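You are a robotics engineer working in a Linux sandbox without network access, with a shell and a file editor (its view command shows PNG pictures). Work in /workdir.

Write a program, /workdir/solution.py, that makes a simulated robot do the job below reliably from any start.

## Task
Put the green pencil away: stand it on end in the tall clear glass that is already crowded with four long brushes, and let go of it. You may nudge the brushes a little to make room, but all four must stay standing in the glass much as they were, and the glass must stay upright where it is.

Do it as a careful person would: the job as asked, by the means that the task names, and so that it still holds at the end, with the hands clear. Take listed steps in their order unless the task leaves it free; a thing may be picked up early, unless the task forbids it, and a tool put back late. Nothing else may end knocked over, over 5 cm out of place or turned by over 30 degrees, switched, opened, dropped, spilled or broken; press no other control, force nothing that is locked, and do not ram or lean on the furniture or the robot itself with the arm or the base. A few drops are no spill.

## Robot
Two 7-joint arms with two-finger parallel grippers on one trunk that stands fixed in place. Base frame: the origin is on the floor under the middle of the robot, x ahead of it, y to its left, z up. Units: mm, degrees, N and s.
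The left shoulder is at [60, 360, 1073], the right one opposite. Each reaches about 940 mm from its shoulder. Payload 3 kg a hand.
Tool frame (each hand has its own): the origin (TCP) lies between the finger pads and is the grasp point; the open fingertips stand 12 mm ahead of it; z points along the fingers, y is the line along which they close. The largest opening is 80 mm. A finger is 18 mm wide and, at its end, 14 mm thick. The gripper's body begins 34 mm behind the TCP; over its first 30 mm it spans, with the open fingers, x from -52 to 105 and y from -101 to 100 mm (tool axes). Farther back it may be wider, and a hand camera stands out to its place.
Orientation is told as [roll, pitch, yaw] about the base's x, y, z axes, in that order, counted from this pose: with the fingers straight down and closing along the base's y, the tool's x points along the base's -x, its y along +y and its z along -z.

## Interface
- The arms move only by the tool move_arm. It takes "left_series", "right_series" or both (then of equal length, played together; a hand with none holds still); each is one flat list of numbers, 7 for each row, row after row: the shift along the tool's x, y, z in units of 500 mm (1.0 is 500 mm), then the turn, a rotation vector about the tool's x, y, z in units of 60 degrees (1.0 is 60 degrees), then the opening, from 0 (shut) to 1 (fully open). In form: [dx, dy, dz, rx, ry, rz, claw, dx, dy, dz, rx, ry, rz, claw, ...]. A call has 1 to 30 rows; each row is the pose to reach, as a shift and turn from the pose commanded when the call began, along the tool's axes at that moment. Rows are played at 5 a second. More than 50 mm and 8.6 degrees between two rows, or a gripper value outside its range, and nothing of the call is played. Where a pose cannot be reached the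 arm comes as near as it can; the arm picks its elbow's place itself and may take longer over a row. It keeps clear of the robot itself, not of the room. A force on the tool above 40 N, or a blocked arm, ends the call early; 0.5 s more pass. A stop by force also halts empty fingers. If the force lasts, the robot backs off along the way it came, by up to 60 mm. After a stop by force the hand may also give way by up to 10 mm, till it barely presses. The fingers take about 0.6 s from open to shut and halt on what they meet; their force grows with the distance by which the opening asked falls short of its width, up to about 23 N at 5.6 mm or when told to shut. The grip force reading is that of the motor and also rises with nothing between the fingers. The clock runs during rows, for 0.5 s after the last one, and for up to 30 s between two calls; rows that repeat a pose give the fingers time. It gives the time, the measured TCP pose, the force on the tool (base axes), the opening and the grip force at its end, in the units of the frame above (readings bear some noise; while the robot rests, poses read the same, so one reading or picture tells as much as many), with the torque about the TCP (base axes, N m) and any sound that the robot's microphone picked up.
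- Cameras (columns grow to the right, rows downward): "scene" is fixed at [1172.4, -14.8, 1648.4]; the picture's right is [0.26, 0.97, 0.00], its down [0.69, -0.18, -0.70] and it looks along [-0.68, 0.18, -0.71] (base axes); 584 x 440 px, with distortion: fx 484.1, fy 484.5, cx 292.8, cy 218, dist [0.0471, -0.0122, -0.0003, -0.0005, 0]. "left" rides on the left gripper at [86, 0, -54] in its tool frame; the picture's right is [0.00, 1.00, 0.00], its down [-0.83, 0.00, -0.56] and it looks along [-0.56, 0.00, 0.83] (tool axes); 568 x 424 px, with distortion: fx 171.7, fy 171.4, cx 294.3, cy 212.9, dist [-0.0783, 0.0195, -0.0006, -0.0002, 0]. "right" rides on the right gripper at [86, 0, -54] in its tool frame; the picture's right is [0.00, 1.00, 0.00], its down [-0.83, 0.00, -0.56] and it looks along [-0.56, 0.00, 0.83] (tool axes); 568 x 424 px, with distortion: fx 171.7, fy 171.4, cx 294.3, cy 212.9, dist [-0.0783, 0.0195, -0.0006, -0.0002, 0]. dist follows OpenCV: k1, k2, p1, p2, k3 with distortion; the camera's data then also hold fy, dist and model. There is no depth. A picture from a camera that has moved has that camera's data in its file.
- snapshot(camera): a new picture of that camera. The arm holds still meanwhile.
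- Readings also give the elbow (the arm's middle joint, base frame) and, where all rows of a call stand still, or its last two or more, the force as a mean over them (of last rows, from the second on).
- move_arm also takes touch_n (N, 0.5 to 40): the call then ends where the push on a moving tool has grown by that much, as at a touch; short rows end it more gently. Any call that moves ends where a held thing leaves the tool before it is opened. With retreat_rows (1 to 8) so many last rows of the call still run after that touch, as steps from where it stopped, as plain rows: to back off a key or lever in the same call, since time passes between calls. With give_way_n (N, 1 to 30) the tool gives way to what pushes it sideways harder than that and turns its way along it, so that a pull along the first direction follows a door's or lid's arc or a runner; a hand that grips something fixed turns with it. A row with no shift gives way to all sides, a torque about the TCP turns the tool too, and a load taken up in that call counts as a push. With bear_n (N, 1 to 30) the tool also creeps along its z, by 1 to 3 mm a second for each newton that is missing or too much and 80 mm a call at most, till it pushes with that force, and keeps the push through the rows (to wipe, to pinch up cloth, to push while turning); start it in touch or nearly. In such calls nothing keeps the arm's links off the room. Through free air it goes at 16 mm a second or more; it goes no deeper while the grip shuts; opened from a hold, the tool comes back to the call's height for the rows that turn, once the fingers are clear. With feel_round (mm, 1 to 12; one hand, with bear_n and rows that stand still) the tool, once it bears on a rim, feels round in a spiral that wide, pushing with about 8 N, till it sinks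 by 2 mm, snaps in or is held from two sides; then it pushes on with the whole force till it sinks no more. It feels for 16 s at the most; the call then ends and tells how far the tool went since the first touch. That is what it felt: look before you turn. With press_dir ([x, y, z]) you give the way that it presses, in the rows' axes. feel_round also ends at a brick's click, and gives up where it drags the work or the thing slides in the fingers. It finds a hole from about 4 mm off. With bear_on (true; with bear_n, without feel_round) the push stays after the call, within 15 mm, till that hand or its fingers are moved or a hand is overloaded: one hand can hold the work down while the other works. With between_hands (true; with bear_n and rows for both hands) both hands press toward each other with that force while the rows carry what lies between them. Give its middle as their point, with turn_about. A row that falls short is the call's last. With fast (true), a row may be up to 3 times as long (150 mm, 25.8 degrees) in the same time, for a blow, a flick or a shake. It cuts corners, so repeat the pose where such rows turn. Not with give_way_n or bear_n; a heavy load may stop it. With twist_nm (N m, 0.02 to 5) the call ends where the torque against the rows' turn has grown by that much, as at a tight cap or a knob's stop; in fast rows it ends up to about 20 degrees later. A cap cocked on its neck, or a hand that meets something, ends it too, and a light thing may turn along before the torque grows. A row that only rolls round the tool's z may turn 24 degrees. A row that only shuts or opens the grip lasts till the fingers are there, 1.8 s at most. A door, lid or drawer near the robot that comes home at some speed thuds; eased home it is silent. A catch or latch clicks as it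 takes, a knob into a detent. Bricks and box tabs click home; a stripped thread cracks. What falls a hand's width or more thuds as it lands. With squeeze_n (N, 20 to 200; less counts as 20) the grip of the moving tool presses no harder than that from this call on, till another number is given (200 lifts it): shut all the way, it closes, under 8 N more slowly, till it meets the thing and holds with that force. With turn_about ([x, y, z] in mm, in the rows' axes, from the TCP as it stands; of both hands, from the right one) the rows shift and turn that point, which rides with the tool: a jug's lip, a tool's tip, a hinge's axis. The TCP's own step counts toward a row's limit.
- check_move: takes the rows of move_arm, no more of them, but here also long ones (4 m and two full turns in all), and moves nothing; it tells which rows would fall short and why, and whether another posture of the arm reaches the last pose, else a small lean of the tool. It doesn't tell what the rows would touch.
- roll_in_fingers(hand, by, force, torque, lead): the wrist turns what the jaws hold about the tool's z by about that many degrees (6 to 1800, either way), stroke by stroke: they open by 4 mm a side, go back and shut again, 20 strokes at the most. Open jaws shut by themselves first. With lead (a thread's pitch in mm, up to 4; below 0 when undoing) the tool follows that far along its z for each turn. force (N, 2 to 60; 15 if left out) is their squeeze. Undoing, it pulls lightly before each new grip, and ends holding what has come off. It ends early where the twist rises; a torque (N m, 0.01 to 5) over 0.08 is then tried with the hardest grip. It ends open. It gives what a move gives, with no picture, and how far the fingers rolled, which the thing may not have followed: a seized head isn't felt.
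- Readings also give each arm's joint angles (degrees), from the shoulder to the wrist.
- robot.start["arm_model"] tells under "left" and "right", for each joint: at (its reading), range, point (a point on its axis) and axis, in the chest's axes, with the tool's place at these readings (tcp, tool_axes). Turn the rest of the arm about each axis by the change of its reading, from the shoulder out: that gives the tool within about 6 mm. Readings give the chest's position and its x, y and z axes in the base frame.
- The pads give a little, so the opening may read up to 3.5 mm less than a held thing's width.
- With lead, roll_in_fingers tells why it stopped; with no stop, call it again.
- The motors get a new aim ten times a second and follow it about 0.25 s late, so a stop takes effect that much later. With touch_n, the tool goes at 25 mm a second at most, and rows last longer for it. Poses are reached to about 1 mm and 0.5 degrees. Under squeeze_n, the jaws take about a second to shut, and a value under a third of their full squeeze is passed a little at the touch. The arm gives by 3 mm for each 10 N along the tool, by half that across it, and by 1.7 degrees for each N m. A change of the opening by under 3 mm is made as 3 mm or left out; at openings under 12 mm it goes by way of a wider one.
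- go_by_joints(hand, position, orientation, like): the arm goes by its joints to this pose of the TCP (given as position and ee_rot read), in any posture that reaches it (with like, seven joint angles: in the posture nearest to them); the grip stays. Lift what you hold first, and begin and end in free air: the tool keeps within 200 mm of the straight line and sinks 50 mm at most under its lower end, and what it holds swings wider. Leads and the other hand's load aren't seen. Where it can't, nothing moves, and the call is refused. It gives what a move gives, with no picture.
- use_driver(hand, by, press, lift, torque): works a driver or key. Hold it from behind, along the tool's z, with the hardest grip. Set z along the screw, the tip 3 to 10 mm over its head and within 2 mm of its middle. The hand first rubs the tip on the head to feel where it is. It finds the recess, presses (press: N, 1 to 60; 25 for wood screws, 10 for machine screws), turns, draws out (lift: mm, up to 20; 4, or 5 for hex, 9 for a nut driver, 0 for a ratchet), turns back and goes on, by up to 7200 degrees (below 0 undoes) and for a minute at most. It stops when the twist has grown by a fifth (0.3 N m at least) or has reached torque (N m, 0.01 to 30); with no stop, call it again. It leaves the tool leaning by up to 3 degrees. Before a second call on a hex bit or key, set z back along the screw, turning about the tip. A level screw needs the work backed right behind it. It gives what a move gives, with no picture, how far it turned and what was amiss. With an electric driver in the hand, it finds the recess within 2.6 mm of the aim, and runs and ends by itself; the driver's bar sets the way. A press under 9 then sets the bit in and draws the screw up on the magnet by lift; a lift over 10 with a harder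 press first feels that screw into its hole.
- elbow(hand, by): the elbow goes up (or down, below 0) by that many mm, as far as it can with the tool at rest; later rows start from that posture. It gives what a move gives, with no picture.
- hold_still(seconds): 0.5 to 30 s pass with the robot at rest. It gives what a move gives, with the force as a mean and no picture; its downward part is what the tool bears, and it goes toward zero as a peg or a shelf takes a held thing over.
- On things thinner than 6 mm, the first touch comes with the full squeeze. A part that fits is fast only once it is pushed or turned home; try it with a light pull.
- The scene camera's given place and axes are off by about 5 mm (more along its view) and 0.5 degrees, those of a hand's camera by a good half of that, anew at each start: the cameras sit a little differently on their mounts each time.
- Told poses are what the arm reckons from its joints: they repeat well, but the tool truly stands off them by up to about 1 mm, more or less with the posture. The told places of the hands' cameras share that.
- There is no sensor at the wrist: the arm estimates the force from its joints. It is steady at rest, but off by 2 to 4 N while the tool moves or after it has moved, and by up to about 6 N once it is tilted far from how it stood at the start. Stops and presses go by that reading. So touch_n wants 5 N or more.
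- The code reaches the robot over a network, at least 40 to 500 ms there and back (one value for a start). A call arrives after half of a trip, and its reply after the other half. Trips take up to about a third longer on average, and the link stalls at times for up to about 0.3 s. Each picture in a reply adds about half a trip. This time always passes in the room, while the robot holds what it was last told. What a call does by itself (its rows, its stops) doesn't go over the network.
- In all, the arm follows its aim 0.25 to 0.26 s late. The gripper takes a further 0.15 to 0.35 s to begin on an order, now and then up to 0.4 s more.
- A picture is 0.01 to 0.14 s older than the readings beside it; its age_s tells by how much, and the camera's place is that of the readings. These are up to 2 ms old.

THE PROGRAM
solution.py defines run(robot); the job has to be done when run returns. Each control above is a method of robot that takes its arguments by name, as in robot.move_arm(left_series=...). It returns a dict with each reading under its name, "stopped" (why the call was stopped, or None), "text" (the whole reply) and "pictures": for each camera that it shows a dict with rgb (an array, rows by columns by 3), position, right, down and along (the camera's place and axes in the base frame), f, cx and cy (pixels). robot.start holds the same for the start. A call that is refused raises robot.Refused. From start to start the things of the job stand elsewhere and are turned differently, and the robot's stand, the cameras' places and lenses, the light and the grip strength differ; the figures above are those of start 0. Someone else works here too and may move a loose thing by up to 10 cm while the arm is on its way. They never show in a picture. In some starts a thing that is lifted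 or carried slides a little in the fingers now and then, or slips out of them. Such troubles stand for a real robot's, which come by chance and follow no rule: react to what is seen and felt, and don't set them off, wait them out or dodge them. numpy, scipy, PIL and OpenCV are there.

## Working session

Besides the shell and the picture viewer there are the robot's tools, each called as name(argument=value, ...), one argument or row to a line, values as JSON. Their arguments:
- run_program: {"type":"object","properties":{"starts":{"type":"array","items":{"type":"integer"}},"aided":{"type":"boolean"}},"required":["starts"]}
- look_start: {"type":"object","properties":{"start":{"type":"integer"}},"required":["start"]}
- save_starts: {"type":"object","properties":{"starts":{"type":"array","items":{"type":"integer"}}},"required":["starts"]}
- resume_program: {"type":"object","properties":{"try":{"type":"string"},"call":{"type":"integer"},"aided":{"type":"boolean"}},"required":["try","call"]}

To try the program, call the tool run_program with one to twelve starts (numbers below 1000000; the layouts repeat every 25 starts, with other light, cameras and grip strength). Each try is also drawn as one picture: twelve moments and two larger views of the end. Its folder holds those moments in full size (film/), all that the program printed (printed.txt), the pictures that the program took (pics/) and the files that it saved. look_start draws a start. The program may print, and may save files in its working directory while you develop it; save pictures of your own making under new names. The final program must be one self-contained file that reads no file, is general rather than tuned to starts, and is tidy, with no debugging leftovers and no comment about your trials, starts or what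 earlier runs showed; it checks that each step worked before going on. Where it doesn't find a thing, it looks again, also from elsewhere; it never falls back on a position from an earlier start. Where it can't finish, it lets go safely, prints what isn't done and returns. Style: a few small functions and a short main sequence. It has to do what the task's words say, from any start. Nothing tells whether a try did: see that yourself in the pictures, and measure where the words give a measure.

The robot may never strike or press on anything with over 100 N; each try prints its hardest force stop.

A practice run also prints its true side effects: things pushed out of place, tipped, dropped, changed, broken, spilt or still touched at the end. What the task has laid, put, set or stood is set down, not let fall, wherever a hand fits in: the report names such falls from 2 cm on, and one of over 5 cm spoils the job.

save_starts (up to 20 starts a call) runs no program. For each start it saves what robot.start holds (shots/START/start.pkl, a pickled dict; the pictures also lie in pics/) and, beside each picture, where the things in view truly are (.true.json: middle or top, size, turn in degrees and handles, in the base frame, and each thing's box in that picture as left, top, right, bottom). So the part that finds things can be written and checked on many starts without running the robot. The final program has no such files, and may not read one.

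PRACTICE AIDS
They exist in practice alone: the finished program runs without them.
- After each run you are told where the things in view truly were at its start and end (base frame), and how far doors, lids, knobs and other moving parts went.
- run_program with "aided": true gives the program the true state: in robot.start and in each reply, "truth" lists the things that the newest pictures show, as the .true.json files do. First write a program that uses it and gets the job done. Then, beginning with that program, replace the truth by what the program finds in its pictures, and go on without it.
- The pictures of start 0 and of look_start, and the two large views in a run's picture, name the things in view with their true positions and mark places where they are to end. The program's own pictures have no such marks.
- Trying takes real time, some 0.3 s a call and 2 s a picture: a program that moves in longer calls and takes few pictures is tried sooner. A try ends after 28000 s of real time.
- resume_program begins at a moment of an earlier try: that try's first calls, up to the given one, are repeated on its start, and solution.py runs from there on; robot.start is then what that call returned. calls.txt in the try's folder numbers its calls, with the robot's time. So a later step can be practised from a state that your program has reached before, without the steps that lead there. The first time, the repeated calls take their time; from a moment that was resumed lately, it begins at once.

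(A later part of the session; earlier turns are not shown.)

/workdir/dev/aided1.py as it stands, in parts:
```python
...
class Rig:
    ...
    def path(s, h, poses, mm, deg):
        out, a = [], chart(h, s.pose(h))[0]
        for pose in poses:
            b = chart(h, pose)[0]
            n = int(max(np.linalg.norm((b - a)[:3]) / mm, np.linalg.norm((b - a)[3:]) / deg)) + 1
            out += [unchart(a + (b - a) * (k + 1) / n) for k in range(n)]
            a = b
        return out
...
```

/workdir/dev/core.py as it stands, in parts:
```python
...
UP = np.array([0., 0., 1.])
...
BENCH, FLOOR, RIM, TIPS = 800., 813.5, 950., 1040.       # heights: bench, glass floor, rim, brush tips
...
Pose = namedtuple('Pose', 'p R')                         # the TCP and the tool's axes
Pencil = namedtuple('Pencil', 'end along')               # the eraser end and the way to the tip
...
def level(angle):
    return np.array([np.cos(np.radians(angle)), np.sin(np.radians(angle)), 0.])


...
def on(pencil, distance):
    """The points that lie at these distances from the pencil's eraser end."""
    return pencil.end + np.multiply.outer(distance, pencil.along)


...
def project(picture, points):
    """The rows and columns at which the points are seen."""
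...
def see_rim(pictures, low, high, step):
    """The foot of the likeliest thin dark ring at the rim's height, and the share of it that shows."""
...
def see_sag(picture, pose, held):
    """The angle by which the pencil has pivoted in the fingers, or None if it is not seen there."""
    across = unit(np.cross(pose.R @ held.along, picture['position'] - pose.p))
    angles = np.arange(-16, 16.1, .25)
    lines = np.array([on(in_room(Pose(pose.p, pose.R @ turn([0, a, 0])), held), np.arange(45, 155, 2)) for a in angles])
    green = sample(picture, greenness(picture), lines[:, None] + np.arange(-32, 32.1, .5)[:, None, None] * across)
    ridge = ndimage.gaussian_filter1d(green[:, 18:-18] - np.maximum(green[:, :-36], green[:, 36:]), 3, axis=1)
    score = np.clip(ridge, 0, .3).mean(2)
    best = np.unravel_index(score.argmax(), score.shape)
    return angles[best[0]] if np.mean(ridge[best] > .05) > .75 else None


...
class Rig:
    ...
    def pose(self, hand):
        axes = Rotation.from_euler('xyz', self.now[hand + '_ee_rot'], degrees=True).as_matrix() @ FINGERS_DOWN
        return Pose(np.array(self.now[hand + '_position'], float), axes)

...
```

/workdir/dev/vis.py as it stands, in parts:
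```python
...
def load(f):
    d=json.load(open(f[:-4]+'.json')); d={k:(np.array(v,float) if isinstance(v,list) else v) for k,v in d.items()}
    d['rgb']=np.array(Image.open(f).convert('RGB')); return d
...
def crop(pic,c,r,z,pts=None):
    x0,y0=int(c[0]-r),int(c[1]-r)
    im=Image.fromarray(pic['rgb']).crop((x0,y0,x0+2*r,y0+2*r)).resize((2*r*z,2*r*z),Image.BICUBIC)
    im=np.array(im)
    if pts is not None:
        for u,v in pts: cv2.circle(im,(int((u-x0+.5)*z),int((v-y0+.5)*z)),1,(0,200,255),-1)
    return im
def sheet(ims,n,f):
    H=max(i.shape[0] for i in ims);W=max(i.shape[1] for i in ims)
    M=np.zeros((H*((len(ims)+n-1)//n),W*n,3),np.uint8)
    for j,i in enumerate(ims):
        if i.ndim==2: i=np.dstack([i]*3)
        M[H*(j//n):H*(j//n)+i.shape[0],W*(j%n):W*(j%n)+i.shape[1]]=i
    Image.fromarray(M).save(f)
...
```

View /tmp/s.png

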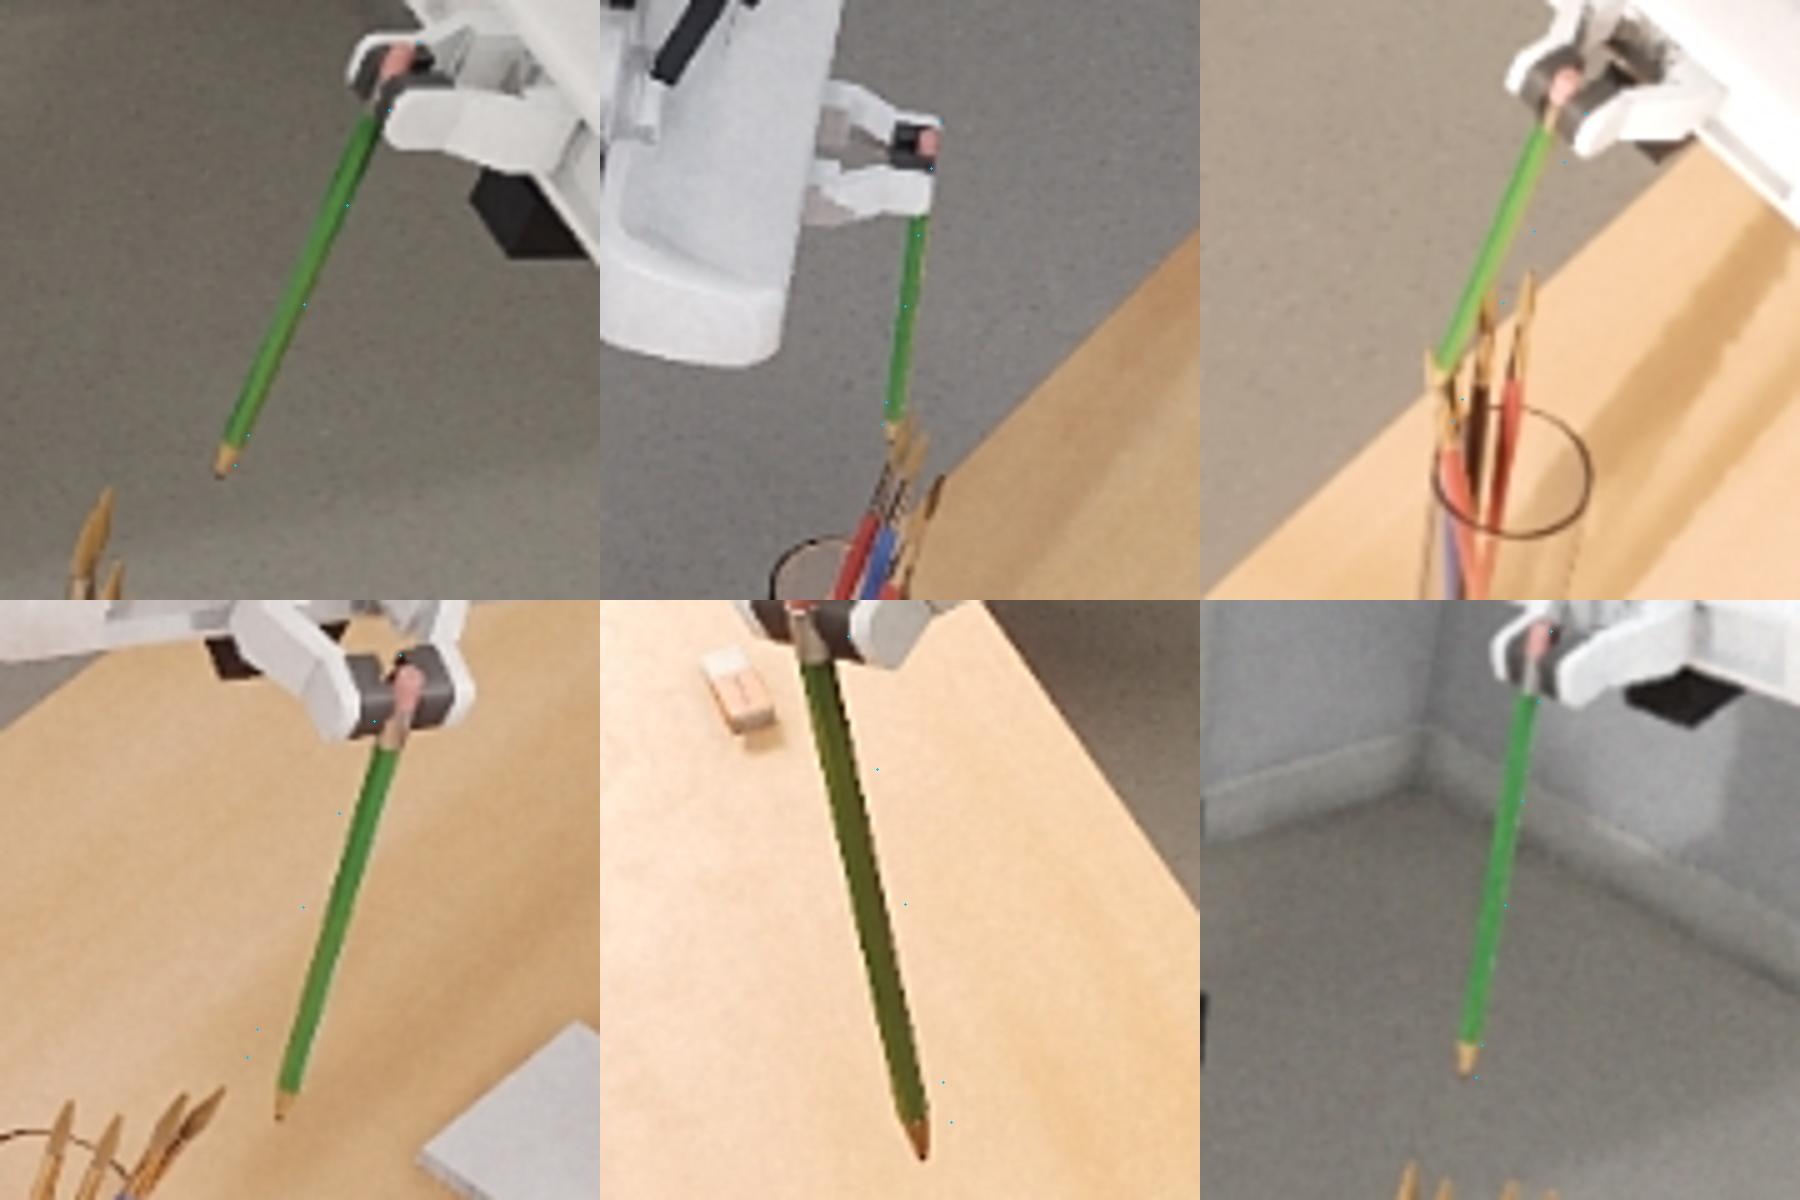

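```bash
cd /workdir && python - <<'E'
s=open('dev/core.py').read()
s=s.replace('''    score = np.clip(ridge, 0, .3).mean(2)
    best = np.unravel_index(score.argmax(), score.shape)
    return angles[best[0]] if np.mean(ridge[best] > .05) > .75 else None
''','''    if np.mean(ridge > .05, axis=2).max() < .75:
        return None
    score = np.maximum(ridge, 0).mean(2).max(1)
    return np.average(angles, weights=np.maximum(score - .85 * score.max(), 0))
''')
open('dev/core.py','w').write(s)
E
cat > /tmp/a.py <<'E'
import sys,time; sys.path.insert(0,'dev')
import pickle, core
from core import *
import vis
np.set_printoptions(suppress=True,precision=1,linewidth=200)
ims=[]
for i in (0,2,4,7,8,11):
    L=pickle.load(open(f'runs/006_start{i}/log.pkl','rb'))
    e=[e for e in L if e['held']][-1]
    h,held=e['held']; pose=Pose(*e['poses'][h]); held=Pencil(*held)
    t=[t for t in e['truth'] if t['name']=='pencil'][0]
    c=(np.array(t['centre'])-pose.p)@pose.R; m=on(held,86)
    true=np.degrees(np.arctan2(c[2],-c[0])-np.arctan2(m[2],-m[0]))
    G=[e for e in L if 'find_glass' in e['name']]
    g=np.array([*[t for t in G[0]['truth'] if t['name']=='tall glass'][0]['centre'][:2],0])
    r=[see_rim([e['pic']],g-12,g+12,.5) for e in G[:3]]
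    print(i,'sag',round(see_sag(e['pic'],pose,held),1),round(true,1),[(tuple((a-g)[:2].tolist()),int(b*100)) for a,b in r])
    for e in G[:3]+G[-3:]:
        uv=vis.project(e['pic'],g+[31*level(a)+RIM*UP for a in range(0,360,20)])
        ims.append(vis.crop(e['pic'],uv.mean(0)+[0,8],65,2,uv))
vis.sheet(ims,6,'/tmp/s.png')
E
python /tmp/a.py
```

```text
0 sag 0.6 -0.2 [((4.0, -1.5), 79), ((-1.5, -4.0), 65), ((0.5, 1.5), 65)]
2 sag 2.3 2.9 [((2.5, 4.0), 71), ((-1.0, -5.0), 68), ((-7.0, 2.0), 80)]
4 sag -1.3 0.5 [((0.5, -3.5), 78), ((-3.5, -1.5), 63), ((0.5, 2.0), 68)]
7 sag 6.7 4.7 [((0.5, 0.0), 62), ((-4.0, 0.0), 52), ((-1.5, 3.5), 60)]
8 sag 0.5 0.4 [((-4.0, 1.0), 61), ((-2.5, 1.0), 62), ((-3.0, 0.5), 62)]
11 sag 0.7 -0.1 [((0.5, 0.5), 66), ((0.5, -1.0), 68), ((-1.5, -0.5), 62)]
```

View /tmp/s.png

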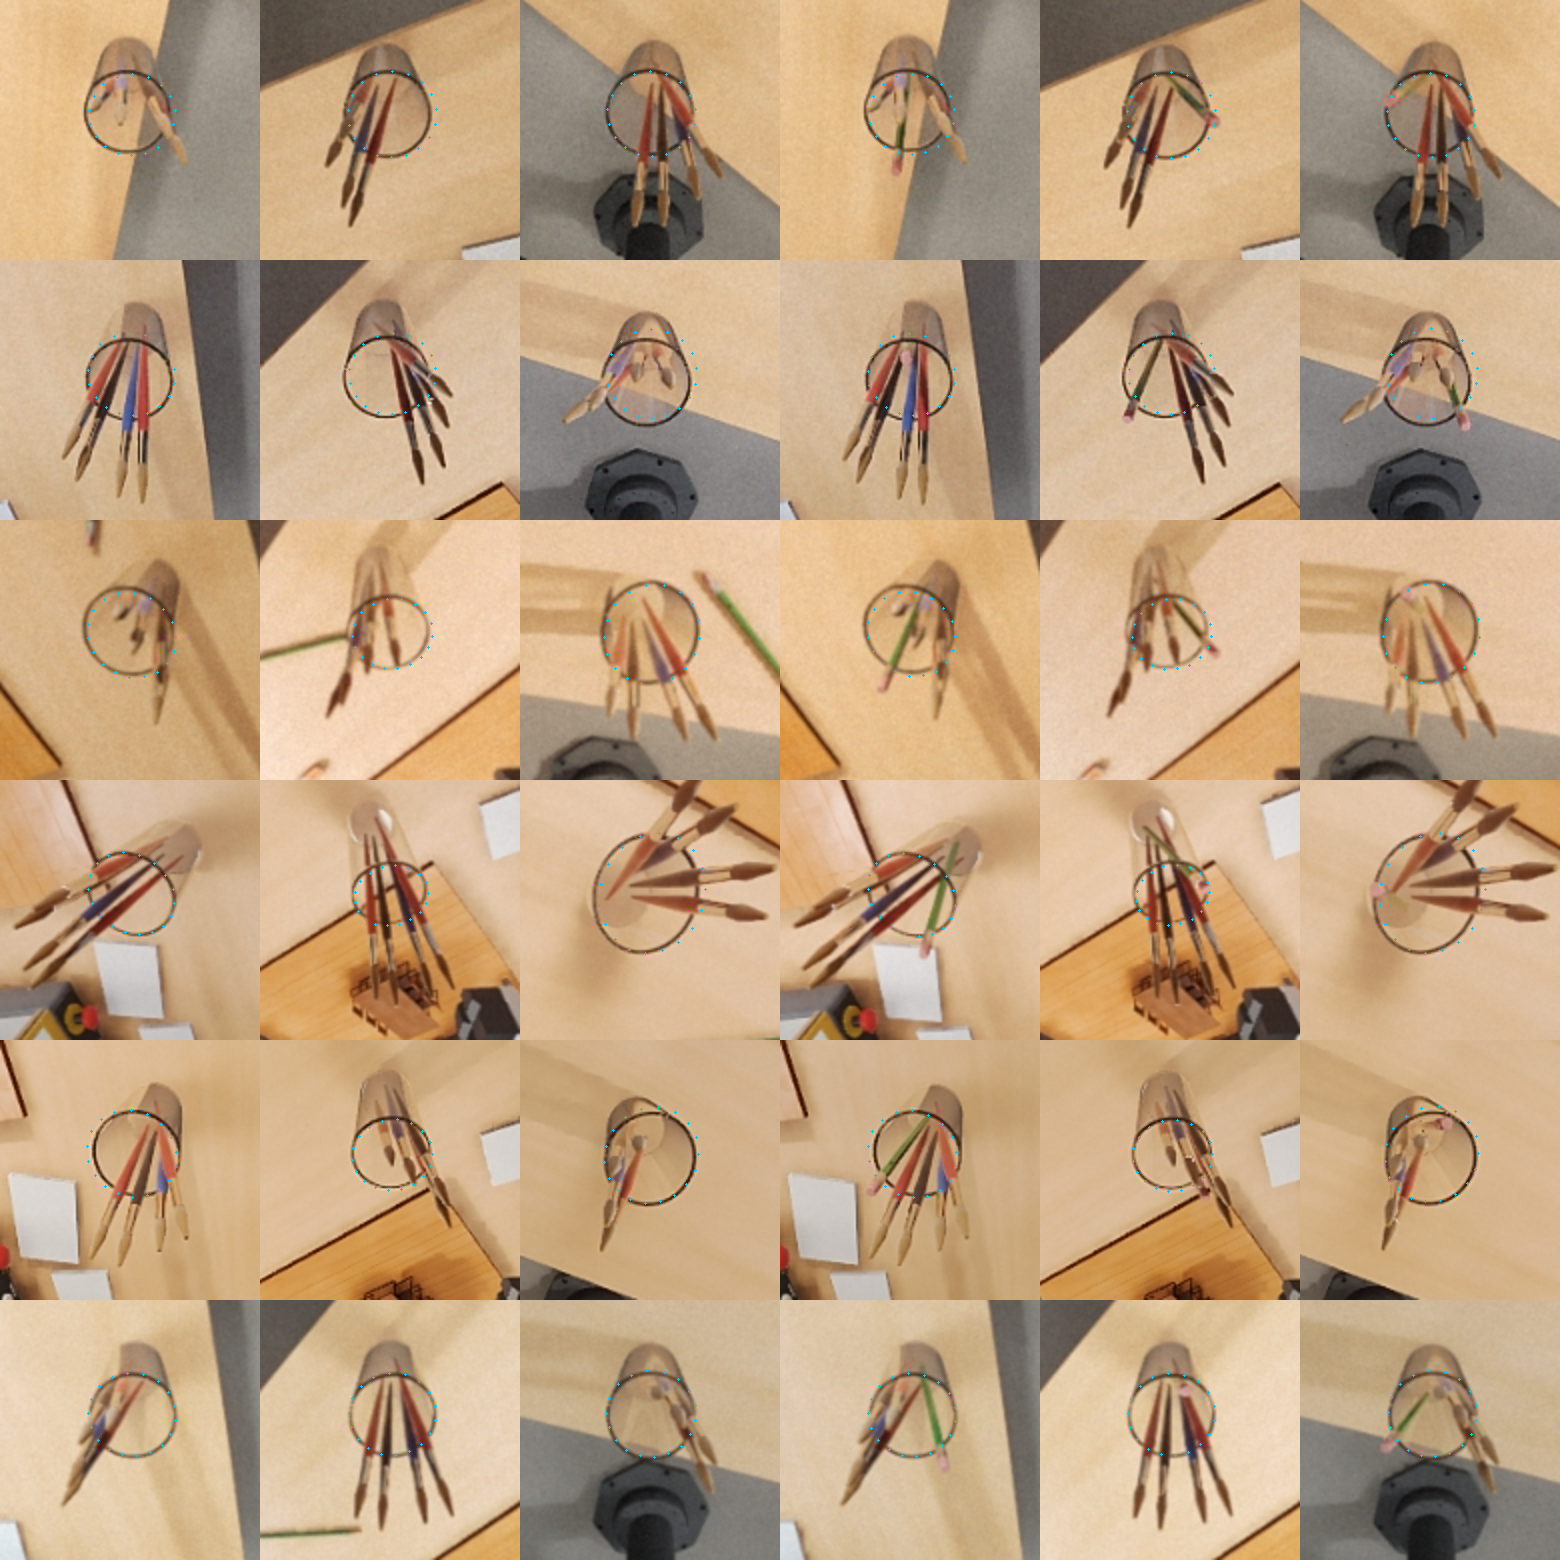

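```bash
cd /workdir && wc -l dev/core.py dev/harness.py && sed -n 1,330p dev/core.py
```

```text
  639 dev/core.py
   67 dev/harness.py
  706 total
"""Stand the green pencil in the glass of brushes.

The pencil is taken by its eraser end, turned upright and lowered into the
free side of the glass.  If it lies so that this grip is out of reach, it is
first laid down in a better place.  Units: mm and degrees, in the base frame.
"""
from collections import namedtuple
from itertools import islice, product

import cv2
import numpy as np
from scipy import ndimage
from scipy.spatial.transform import Rotation

UP = np.array([0., 0., 1.])
FINGERS_DOWN = np.diag([-1., 1., -1.])
SIDE = {'left': 1, 'right': -1}
AREA = (500, -650), (1000, 750)                          # the part of the bench that is searched
BENCH, FLOOR, RIM, TIPS = 800., 813.5, 950., 1040.       # heights: bench, glass floor, rim, brush tips
CLEAR, HIGH = 1130., 1220.                               # travel heights: empty or level, pencil upright
LENGTH, GREEN, HOLD = 172., (24., 158.), 14.             # along the pencil, from its eraser end
ROUNDS = 12
HAND = np.array([                                        # boxes round the shut hand, in tool axes
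    [[-9, -21, -8], [9, 21, 12]], [[-10, -29, -20], [10, 29, -8]], [[-11, -33, -34], [11, 33, -20]],
    [[-22, -102, -50], [22, 102, -34]], [[-32, -104, -100], [32, 104, -50]],
    [[-53, -20, -82], [-30, 20, -42]], [[72, -17, -82], [110, 17, -45]], [[30, -8, -100], [72, 8, -66]],
    [[-50, -100, -135], [50, 100, -100]], [[-55, -55, -270], [55, 55, -135]]], float)

Pose = namedtuple('Pose', 'p R')                         # the TCP and the tool's axes
Pencil = namedtuple('Pencil', 'end along')               # the eraser end and the way to the tip
Glass = namedtuple('Glass', 'centre brushes views')      # each brush as its foot and its tip
Placing = namedtuple('Placing', 'hand slant seat')
Plan = namedtuple('Plan', 'hand grip held route')        # held: the pencil in tool axes


class Mishap(Exception):
    """A step did not work out."""


# ---------------------------------------------------------------- geometry

def unit(vector):
    return vector / np.linalg.norm(vector)


def level(angle):
    return np.array([np.cos(np.radians(angle)), np.sin(np.radians(angle)), 0.])


def heading(vector):
    return np.degrees(np.arctan2(vector[1], vector[0]))


def wrap(angle):
    return (angle + 180) % 360 - 180


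def turn(vector):
    return Rotation.from_rotvec(vector, degrees=True).as_matrix()


def raised(pose, height):
    return Pose(pose.p + height * UP, pose.R)


def on(pencil, distance):
    """The points that lie at these distances from the pencil's eraser end."""
    return pencil.end + np.multiply.outer(distance, pencil.along)


def in_tool(pose, pencil):
    return Pencil((pencil.end - pose.p) @ pose.R, pencil.along @ pose.R)


def in_room(pose, held):
    return Pencil(pose.p + pose.R @ held.end, pose.R @ held.along)


def grip_pose(point, along, toward, slant):
    """The pose whose fingertips just pass the pencil at `point`, leaning back by `slant`."""
    c, s = np.cos(np.radians(slant)), np.sin(np.radians(slant))
    x, z = s * toward - c * along, c * toward + s * along
    return Pose(point - (12 * c + 9 * s - 4) * toward, np.c_[x, np.cross(z, x), z])


# ---------------------------------------------------------------- the arm's reach and room

def shoulder(hand):
    return np.array([60., 360. * SIDE[hand], 1073.])


def stretch(hand, pose):
    """The distance from shoulder to wrist; the arm is straight at 719."""
    x, y, z = (shoulder(hand) - pose.p) @ pose.R
    return np.hypot(z + 207, np.hypot(x, y) - 88)


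def wrist_turn(hand, pose):
    """About the angle of the last joint, which runs from -209 to 119."""
    x, y, _ = (shoulder(hand) + 450 * UP - pose.p) @ pose.R
    return wrap(SIDE[hand] * heading((x, y)) + 45) - 45


def handy(hand, pose, limit=708):
    return max(stretch(hand, pose), stretch(hand, raised(pose, 70))) < limit and -195 < wrist_turn(hand, pose) < 105


def aloft(hand, pose, height=CLEAR, limit=680):
    """The pose at a travel height, drawn in toward the shoulder as far as the reach asks."""
    pose = raised(pose, height - pose.p[2])
    while stretch(hand, pose) > limit:
        pose = Pose(pose.p + 5 * level(heading(shoulder(hand) - pose.p)), pose.R)
    return pose


def chart(hand, pose):
    """Position, swing and twist of a pose, the twist counted the way the wrist can turn."""
    z = pose.R[:, 2]
    swing = np.cross(-UP, z) / np.sinc(np.arccos(np.clip(-z[2], -1, 1)) / np.pi) * 180 / np.pi
    near = heading(pose.p - shoulder(hand)) + SIDE[hand] * wrist_turn(hand, pose)
    return np.r_[pose.p, swing[:2], near + wrap(heading(-(turn(-swing) @ pose.R)[:, 0]) - near)]


def between(hand, poses, step, angle):
    """The poses after the first, filled in so that no step is longer than given."""
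    path = []
    for a, b in zip(poses, poses[1:]):
        a, b = chart(hand, a), chart(hand, b)
        count = int(max(np.linalg.norm((b - a)[:3]) / step, np.linalg.norm((b - a)[3:]) / angle)) + 1
        path += [Pose(c[:3], turn([*c[3:5], 0]) @ turn(c[5] * UP) @ FINGERS_DOWN) for c in np.linspace(a, b, count + 1)[1:]]
    return path


def line_gap(line, points):
    return np.linalg.norm(points - on(line, np.clip((points - line.end) @ line.along, 0, LENGTH)), axis=1).min()


def hand_gap(pose, points):
    local = ((points - pose.p) @ pose.R)[:, None]
    return np.linalg.norm(local - np.clip(local, HAND[:, 0], HAND[:, 1]), axis=2).min()


def forearm_gap(hand, pose, points):
    z = pose.R[:, 2]
    back = unit(shoulder(hand) + 250 * UP - pose.p + 207 * z)
    wrist = pose.p - 207 * z + 88 * unit(back - z * (back @ z))
    hub = wrist + 72 * SIDE[hand] * unit(np.cross(back, z))
    return min(line_gap(Pencil(start, back), points) for start in (wrist, hub)) - 64


def brush_points(glass, start, count):
    return np.concatenate([np.linspace(foot + start * (tip - foot), tip, count) for foot, tip in glass.brushes])


def path_gap(hand, poses, glass, held=None):
    """How near the arm, and the pencil if it is held, come to the glass and its brushes."""
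    wall = [glass.centre + 30 * level(a) + z * UP for a in range(0, 360, 30) for z in np.linspace(BENCH, RIM, 8)]
    points = np.r_[wall, brush_points(glass, .65, 6)]
    return min(min(hand_gap(pose, points), forearm_gap(hand, pose, points),
                   line_gap(in_room(pose, held), points) - 4 if held else np.inf)
               for pose in poses[:1] + between(hand, poses, 20, 8))


# ---------------------------------------------------------------- seeing

def project(picture, points):
    """The rows and columns at which the points are seen."""
    local = (points - picture['position']) @ np.array([picture[axis] for axis in ('right', 'down', 'along')]).T
    x, y = np.moveaxis(local[..., :2] / np.maximum(local[..., 2:], 1), -1, 0)
    k1, k2, p1, p2, k3 = picture['dist']
    r = np.minimum(x * x + y * y, 5)
    gain = 1 + r * (k1 + r * (k2 + r * k3)) + 2 * (p1 * y + p2 * x)
    return np.array([picture['fy'] * (y * gain + p1 * r) + picture['cy'], picture['f'] * (x * gain + p2 * r) + picture['cx']])


def sample(picture, image, points):
    """The image's values at the points; 0 outside the picture."""
    return ndimage.map_coordinates(image, project(picture, points), order=1)


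def tone(picture, red, green, blue):
    """A mix of the logarithms of the colours, so that contrasts do not depend on the light."""
    return np.log(picture['rgb'] + 8.) @ (red, green, blue)


def greenness(picture):
    return tone(picture, -.7, 1, -.3)


def plane(low, high, height, step):
    x, y = np.mgrid[low[0]:high[0]:step, low[1]:high[1]:step]
    return np.dstack([x, y, np.full(x.shape, height)])


def see_rim(pictures, low, high, step):
    """The foot of the likeliest thin dark ring at the rim's height, and the share of it that shows."""
    grid, inside = plane(np.subtract(low, 40), np.add(high, 40), RIM, step), np.s_[int(40 / step):-int(40 / step)]
    score = 0
    for picture in pictures:
        light = sample(picture, tone(picture, 0, 1, 0), grid)
        for angle in range(0, 360, 10):
            inner, ring, outer = (np.roll(light, -np.round(r / step * level(angle)[:2]).astype(int), (0, 1)) for r in (25, 31, 37))
            score += np.clip((np.minimum(inner, outer) - ring) / .15, 0, 1) * (ring > 1) / (36 * len(pictures))
    score = ndimage.gaussian_filter(score, 1 / step)[inside, inside]
    return grid[inside, inside].reshape(-1, 3)[score.argmax()] * (1, 1, 0), score.max()


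def see_sticks(views, images, centre, top, count, rests=(23.5,)):
    """The best lines from the floor of the glass up to `top` that stand out in all images, with their scores."""
    feet = [foot for foot in plane((-24, -24), (25, 25), FLOOR, 4).reshape(-1, 3) if np.hypot(*foot[:2]) < 25]
    rests = [r * level(angle) + RIM * UP for r in rests for angle in range(0, 360, 4)]
    lines = centre + np.array([(foot, foot + (rest - foot) * (top - FLOOR) / (RIM - FLOOR)) for foot in feet for rest in rests])
    points = lines[:, :1] + np.linspace(.25, .95, 24)[:, None] * np.diff(lines, axis=1)
    seen = np.array([sample(view, np.clip(image, 0, 1), points) for view, image in zip(views, images)])
    score = (seen.min(0) + seen.mean(0)).mean(1) / 2
    found = []
    for _ in range(count):
        best = score.argmax()
        found.append((lines[best], score[best]))
        score[np.linalg.norm(points - points[best], axis=2)[:, 8:].min(1) < 6] = 0
    return found


def see_glass(views, guess):
    """The glass and its brushes from views all round it; the camera's mounting error cancels between them."""
    guess, _ = see_rim(views, guess - 40, guess + 40, 2)
    rims, scores = zip(*(see_rim([view], guess - 12, guess + 12, .5) for view in views))
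    if np.mean(scores) < .35:
        return None
    centre = np.mean(rims, axis=0)
    views = [dict(view, position=view['position'] + centre - rim) for view, rim in zip(views, rims)]
    dark = [ndimage.black_tophat(ndimage.gaussian_filter(tone(view, 0, 1, 0), .5), 15) / .6 for view in views]
    brushes = [line for line, score in see_sticks(views, dark, centre, TIPS, 4) if score > .35]
    return Glass(centre, np.array(brushes), views) if len(brushes) > 1 else None


def pencil_stands_in(glass):
    bench, green = plane(glass.centre - (0, 100, 0), glass.centre + 100, BENCH, 5), []
    for view in glass.views:
        image = ndimage.gaussian_filter(tone(view, -.5, 1, -.5), .7)
        green.append((image - np.median(sample(view, image, bench)) - .03) / .12)
    return see_sticks(glass.views, green, glass.centre, FLOOR + 145, 1, (10, 17, 23.5))[0][1] > .1


def green_streak(picture):
    """The likeliest pencil-sized green streak on the bench: its score, its middle and its heading."""
    grid = plane(*AREA, BENCH + 4, 2)
    ridge = np.clip(ndimage.white_tophat(sample(picture, greenness(picture), grid), 9) / .2, 0, 1)
    around, found = plane((-70, -70), (71, 71), 0, 2), []
    for angle in range(0, 180, 3):
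        short, off = np.abs(around @ level(angle)) < 66, np.abs(around @ level(angle + 90))
        line, flanks = short & (off < 2.5), short & (off > 8) & (off < 13)
        score = cv2.filter2D(ridge.astype(np.float32), -1, line / line.sum() - flanks / flanks.sum())
        found.append((score.max(), grid.reshape(-1, 3)[score.argmax()], angle))
    return max(found, key=lambda streak: streak[0])


def see_pencil(picture):
    """The pencil lying on the bench, or None unless the picture shows all of it."""
    score, middle, angle = green_streak(picture)
    if score < .6:
        return None
    s, w = np.mgrid[-100:100, -8:9]
    green = sample(picture, greenness(picture), middle + s[..., None] * level(angle) + w[..., None] * level(angle + 90))
    green = np.maximum(green - np.median(green[:, [0, -1]]), 1e-3)
    profile = ndimage.gaussian_filter1d(green[:, 5:-5].mean(1), 1.5)
    body = np.flatnonzero(profile > np.median(profile[40:160]) / 2)
    body = max(np.split(body, np.flatnonzero(np.diff(body) > 30) + 1), key=len)
    axis = np.polyfit(s[body].ravel(), w[body].ravel(), 1, w=green[body].ravel())
    first, last = (middle + e * level(angle) + np.polyval(axis, e) * level(angle + 90) for e in s[body[[0, -1]], 0])
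    ways = [Pencil((first + last) / 2 - np.mean(GREEN) * along, along) for along in (unit(last - first), unit(first - last))]
    pink = [sample(picture, tone(picture, .3, -1, .7), on(way, np.arange(3, 20))).mean() for way in ways]
    whole = abs(np.linalg.norm(last - first) - np.ptp(GREEN)) < 8 and np.ptp(pink) > .04
    return ways[np.argmax(pink)] if whole else None


def see_sag(picture, pose, held):
    """The angle by which the pencil has pivoted in the fingers, or None if it is not seen there."""
    across = unit(np.cross(pose.R @ held.along, picture['position'] - pose.p))
    angles = np.arange(-16, 16.1, .25)
    lines = np.array([on(in_room(Pose(pose.p, pose.R @ turn([0, a, 0])), held), np.arange(45, 155, 2)) for a in angles])
    green = sample(picture, greenness(picture), lines[:, None] + np.arange(-32, 32.1, .5)[:, None, None] * across)
    ridge = ndimage.gaussian_filter1d(green[:, 18:-18] - np.maximum(green[:, :-36], green[:, 36:]), 3, axis=1)
    if np.mean(ridge > .05, axis=2).max() < .75:
        return None
    score = np.maximum(ridge, 0).mean(2).max(1)
    return np.average(angles, weights=np.maximum(score - .85 * score.max(), 0))


def bench_room(pictures, pencil, glass):
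    """A function that tells how far points of the bench are from its edge and from things on it."""
    grid, beside = plane(*AREA, BENCH, 5), np.cross(UP, pencil.along)
    line = on(pencil, np.arange(0, LENGTH, 5))
    seeds = np.r_[line[::2] + np.copysign(25, beside[0]) * beside, [glass.centre + 60 * level(a) for a in range(-60, 61, 10)]]

    def at(chart, points):
        return ndimage.map_coordinates(chart, (points - grid[0, 0]).T[:2] / 5, order=0)

    def seeded(smooth):
        patches = ndimage.label(ndimage.binary_opening(smooth, iterations=2))[0]
        return np.isin(patches, np.flatnonzero(np.bincount(at(patches, seeds))[1:] > 3) + 1)

    votes = 0
    for picture in pictures:
        light, warmth = (sample(picture, ndimage.gaussian_filter(tone(picture, *mix), .7), grid) for mix in ((0, 1, 0), (1, 0, -1)))
        edges = np.hypot(*(ndimage.gaussian_gradient_magnitude(chart, .7) for chart in (light, warmth)))
        votes += seeded((edges < .04) & (light > 1))
    under_pencil = np.linalg.norm(grid[:, :, None] - line, axis=3).min(2) < 24
    room = 5 * ndimage.distance_transform_edt(np.pad(seeded((votes > 1) | under_pencil), 1))[1:-1, 1:-1]
    return lambda points: at(room, points).min()


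# ---------------------------------------------------------------- planning

def placings(glass):
    """The best poses for holding the pencil in the glass, leaning away from the brushes."""
    brushes = brush_points(glass, 0, 24)
    swept = np.concatenate([brush_points(glass, .65, 9)] + [glass.brushes[:, 1] - drop * UP for drop in range(10, 120, 10)])
    found = []
    for side, (foot, rest) in product(range(0, 360, 15), ((9, 16), (4, 19), (0, 22))):
        along = unit((foot - rest) * level(side) + (FLOOR - RIM) * UP)
        pencil = Pencil(glass.centre + foot * level(side) + FLOOR * UP - LENGTH * along, along)
        room = line_gap(pencil, brushes) - 7
        for way, slant in product(range(0, 360, 6) if room > 0 else (), (0, 10, 20)):
            seat = grip_pose(on(pencil, HOLD), along, unit(level(way) - along * (level(way) @ along)), slant)
            gap = hand_gap(seat, swept) - 4
            for hand in SIDE:
                far = max(stretch(hand, seat), stretch(hand, raised(seat, 160)))
                bend = abs(wrap(way - heading(seat.p - shoulder(hand))))
                if far < 712 and bend > 25 and gap > -3:
```

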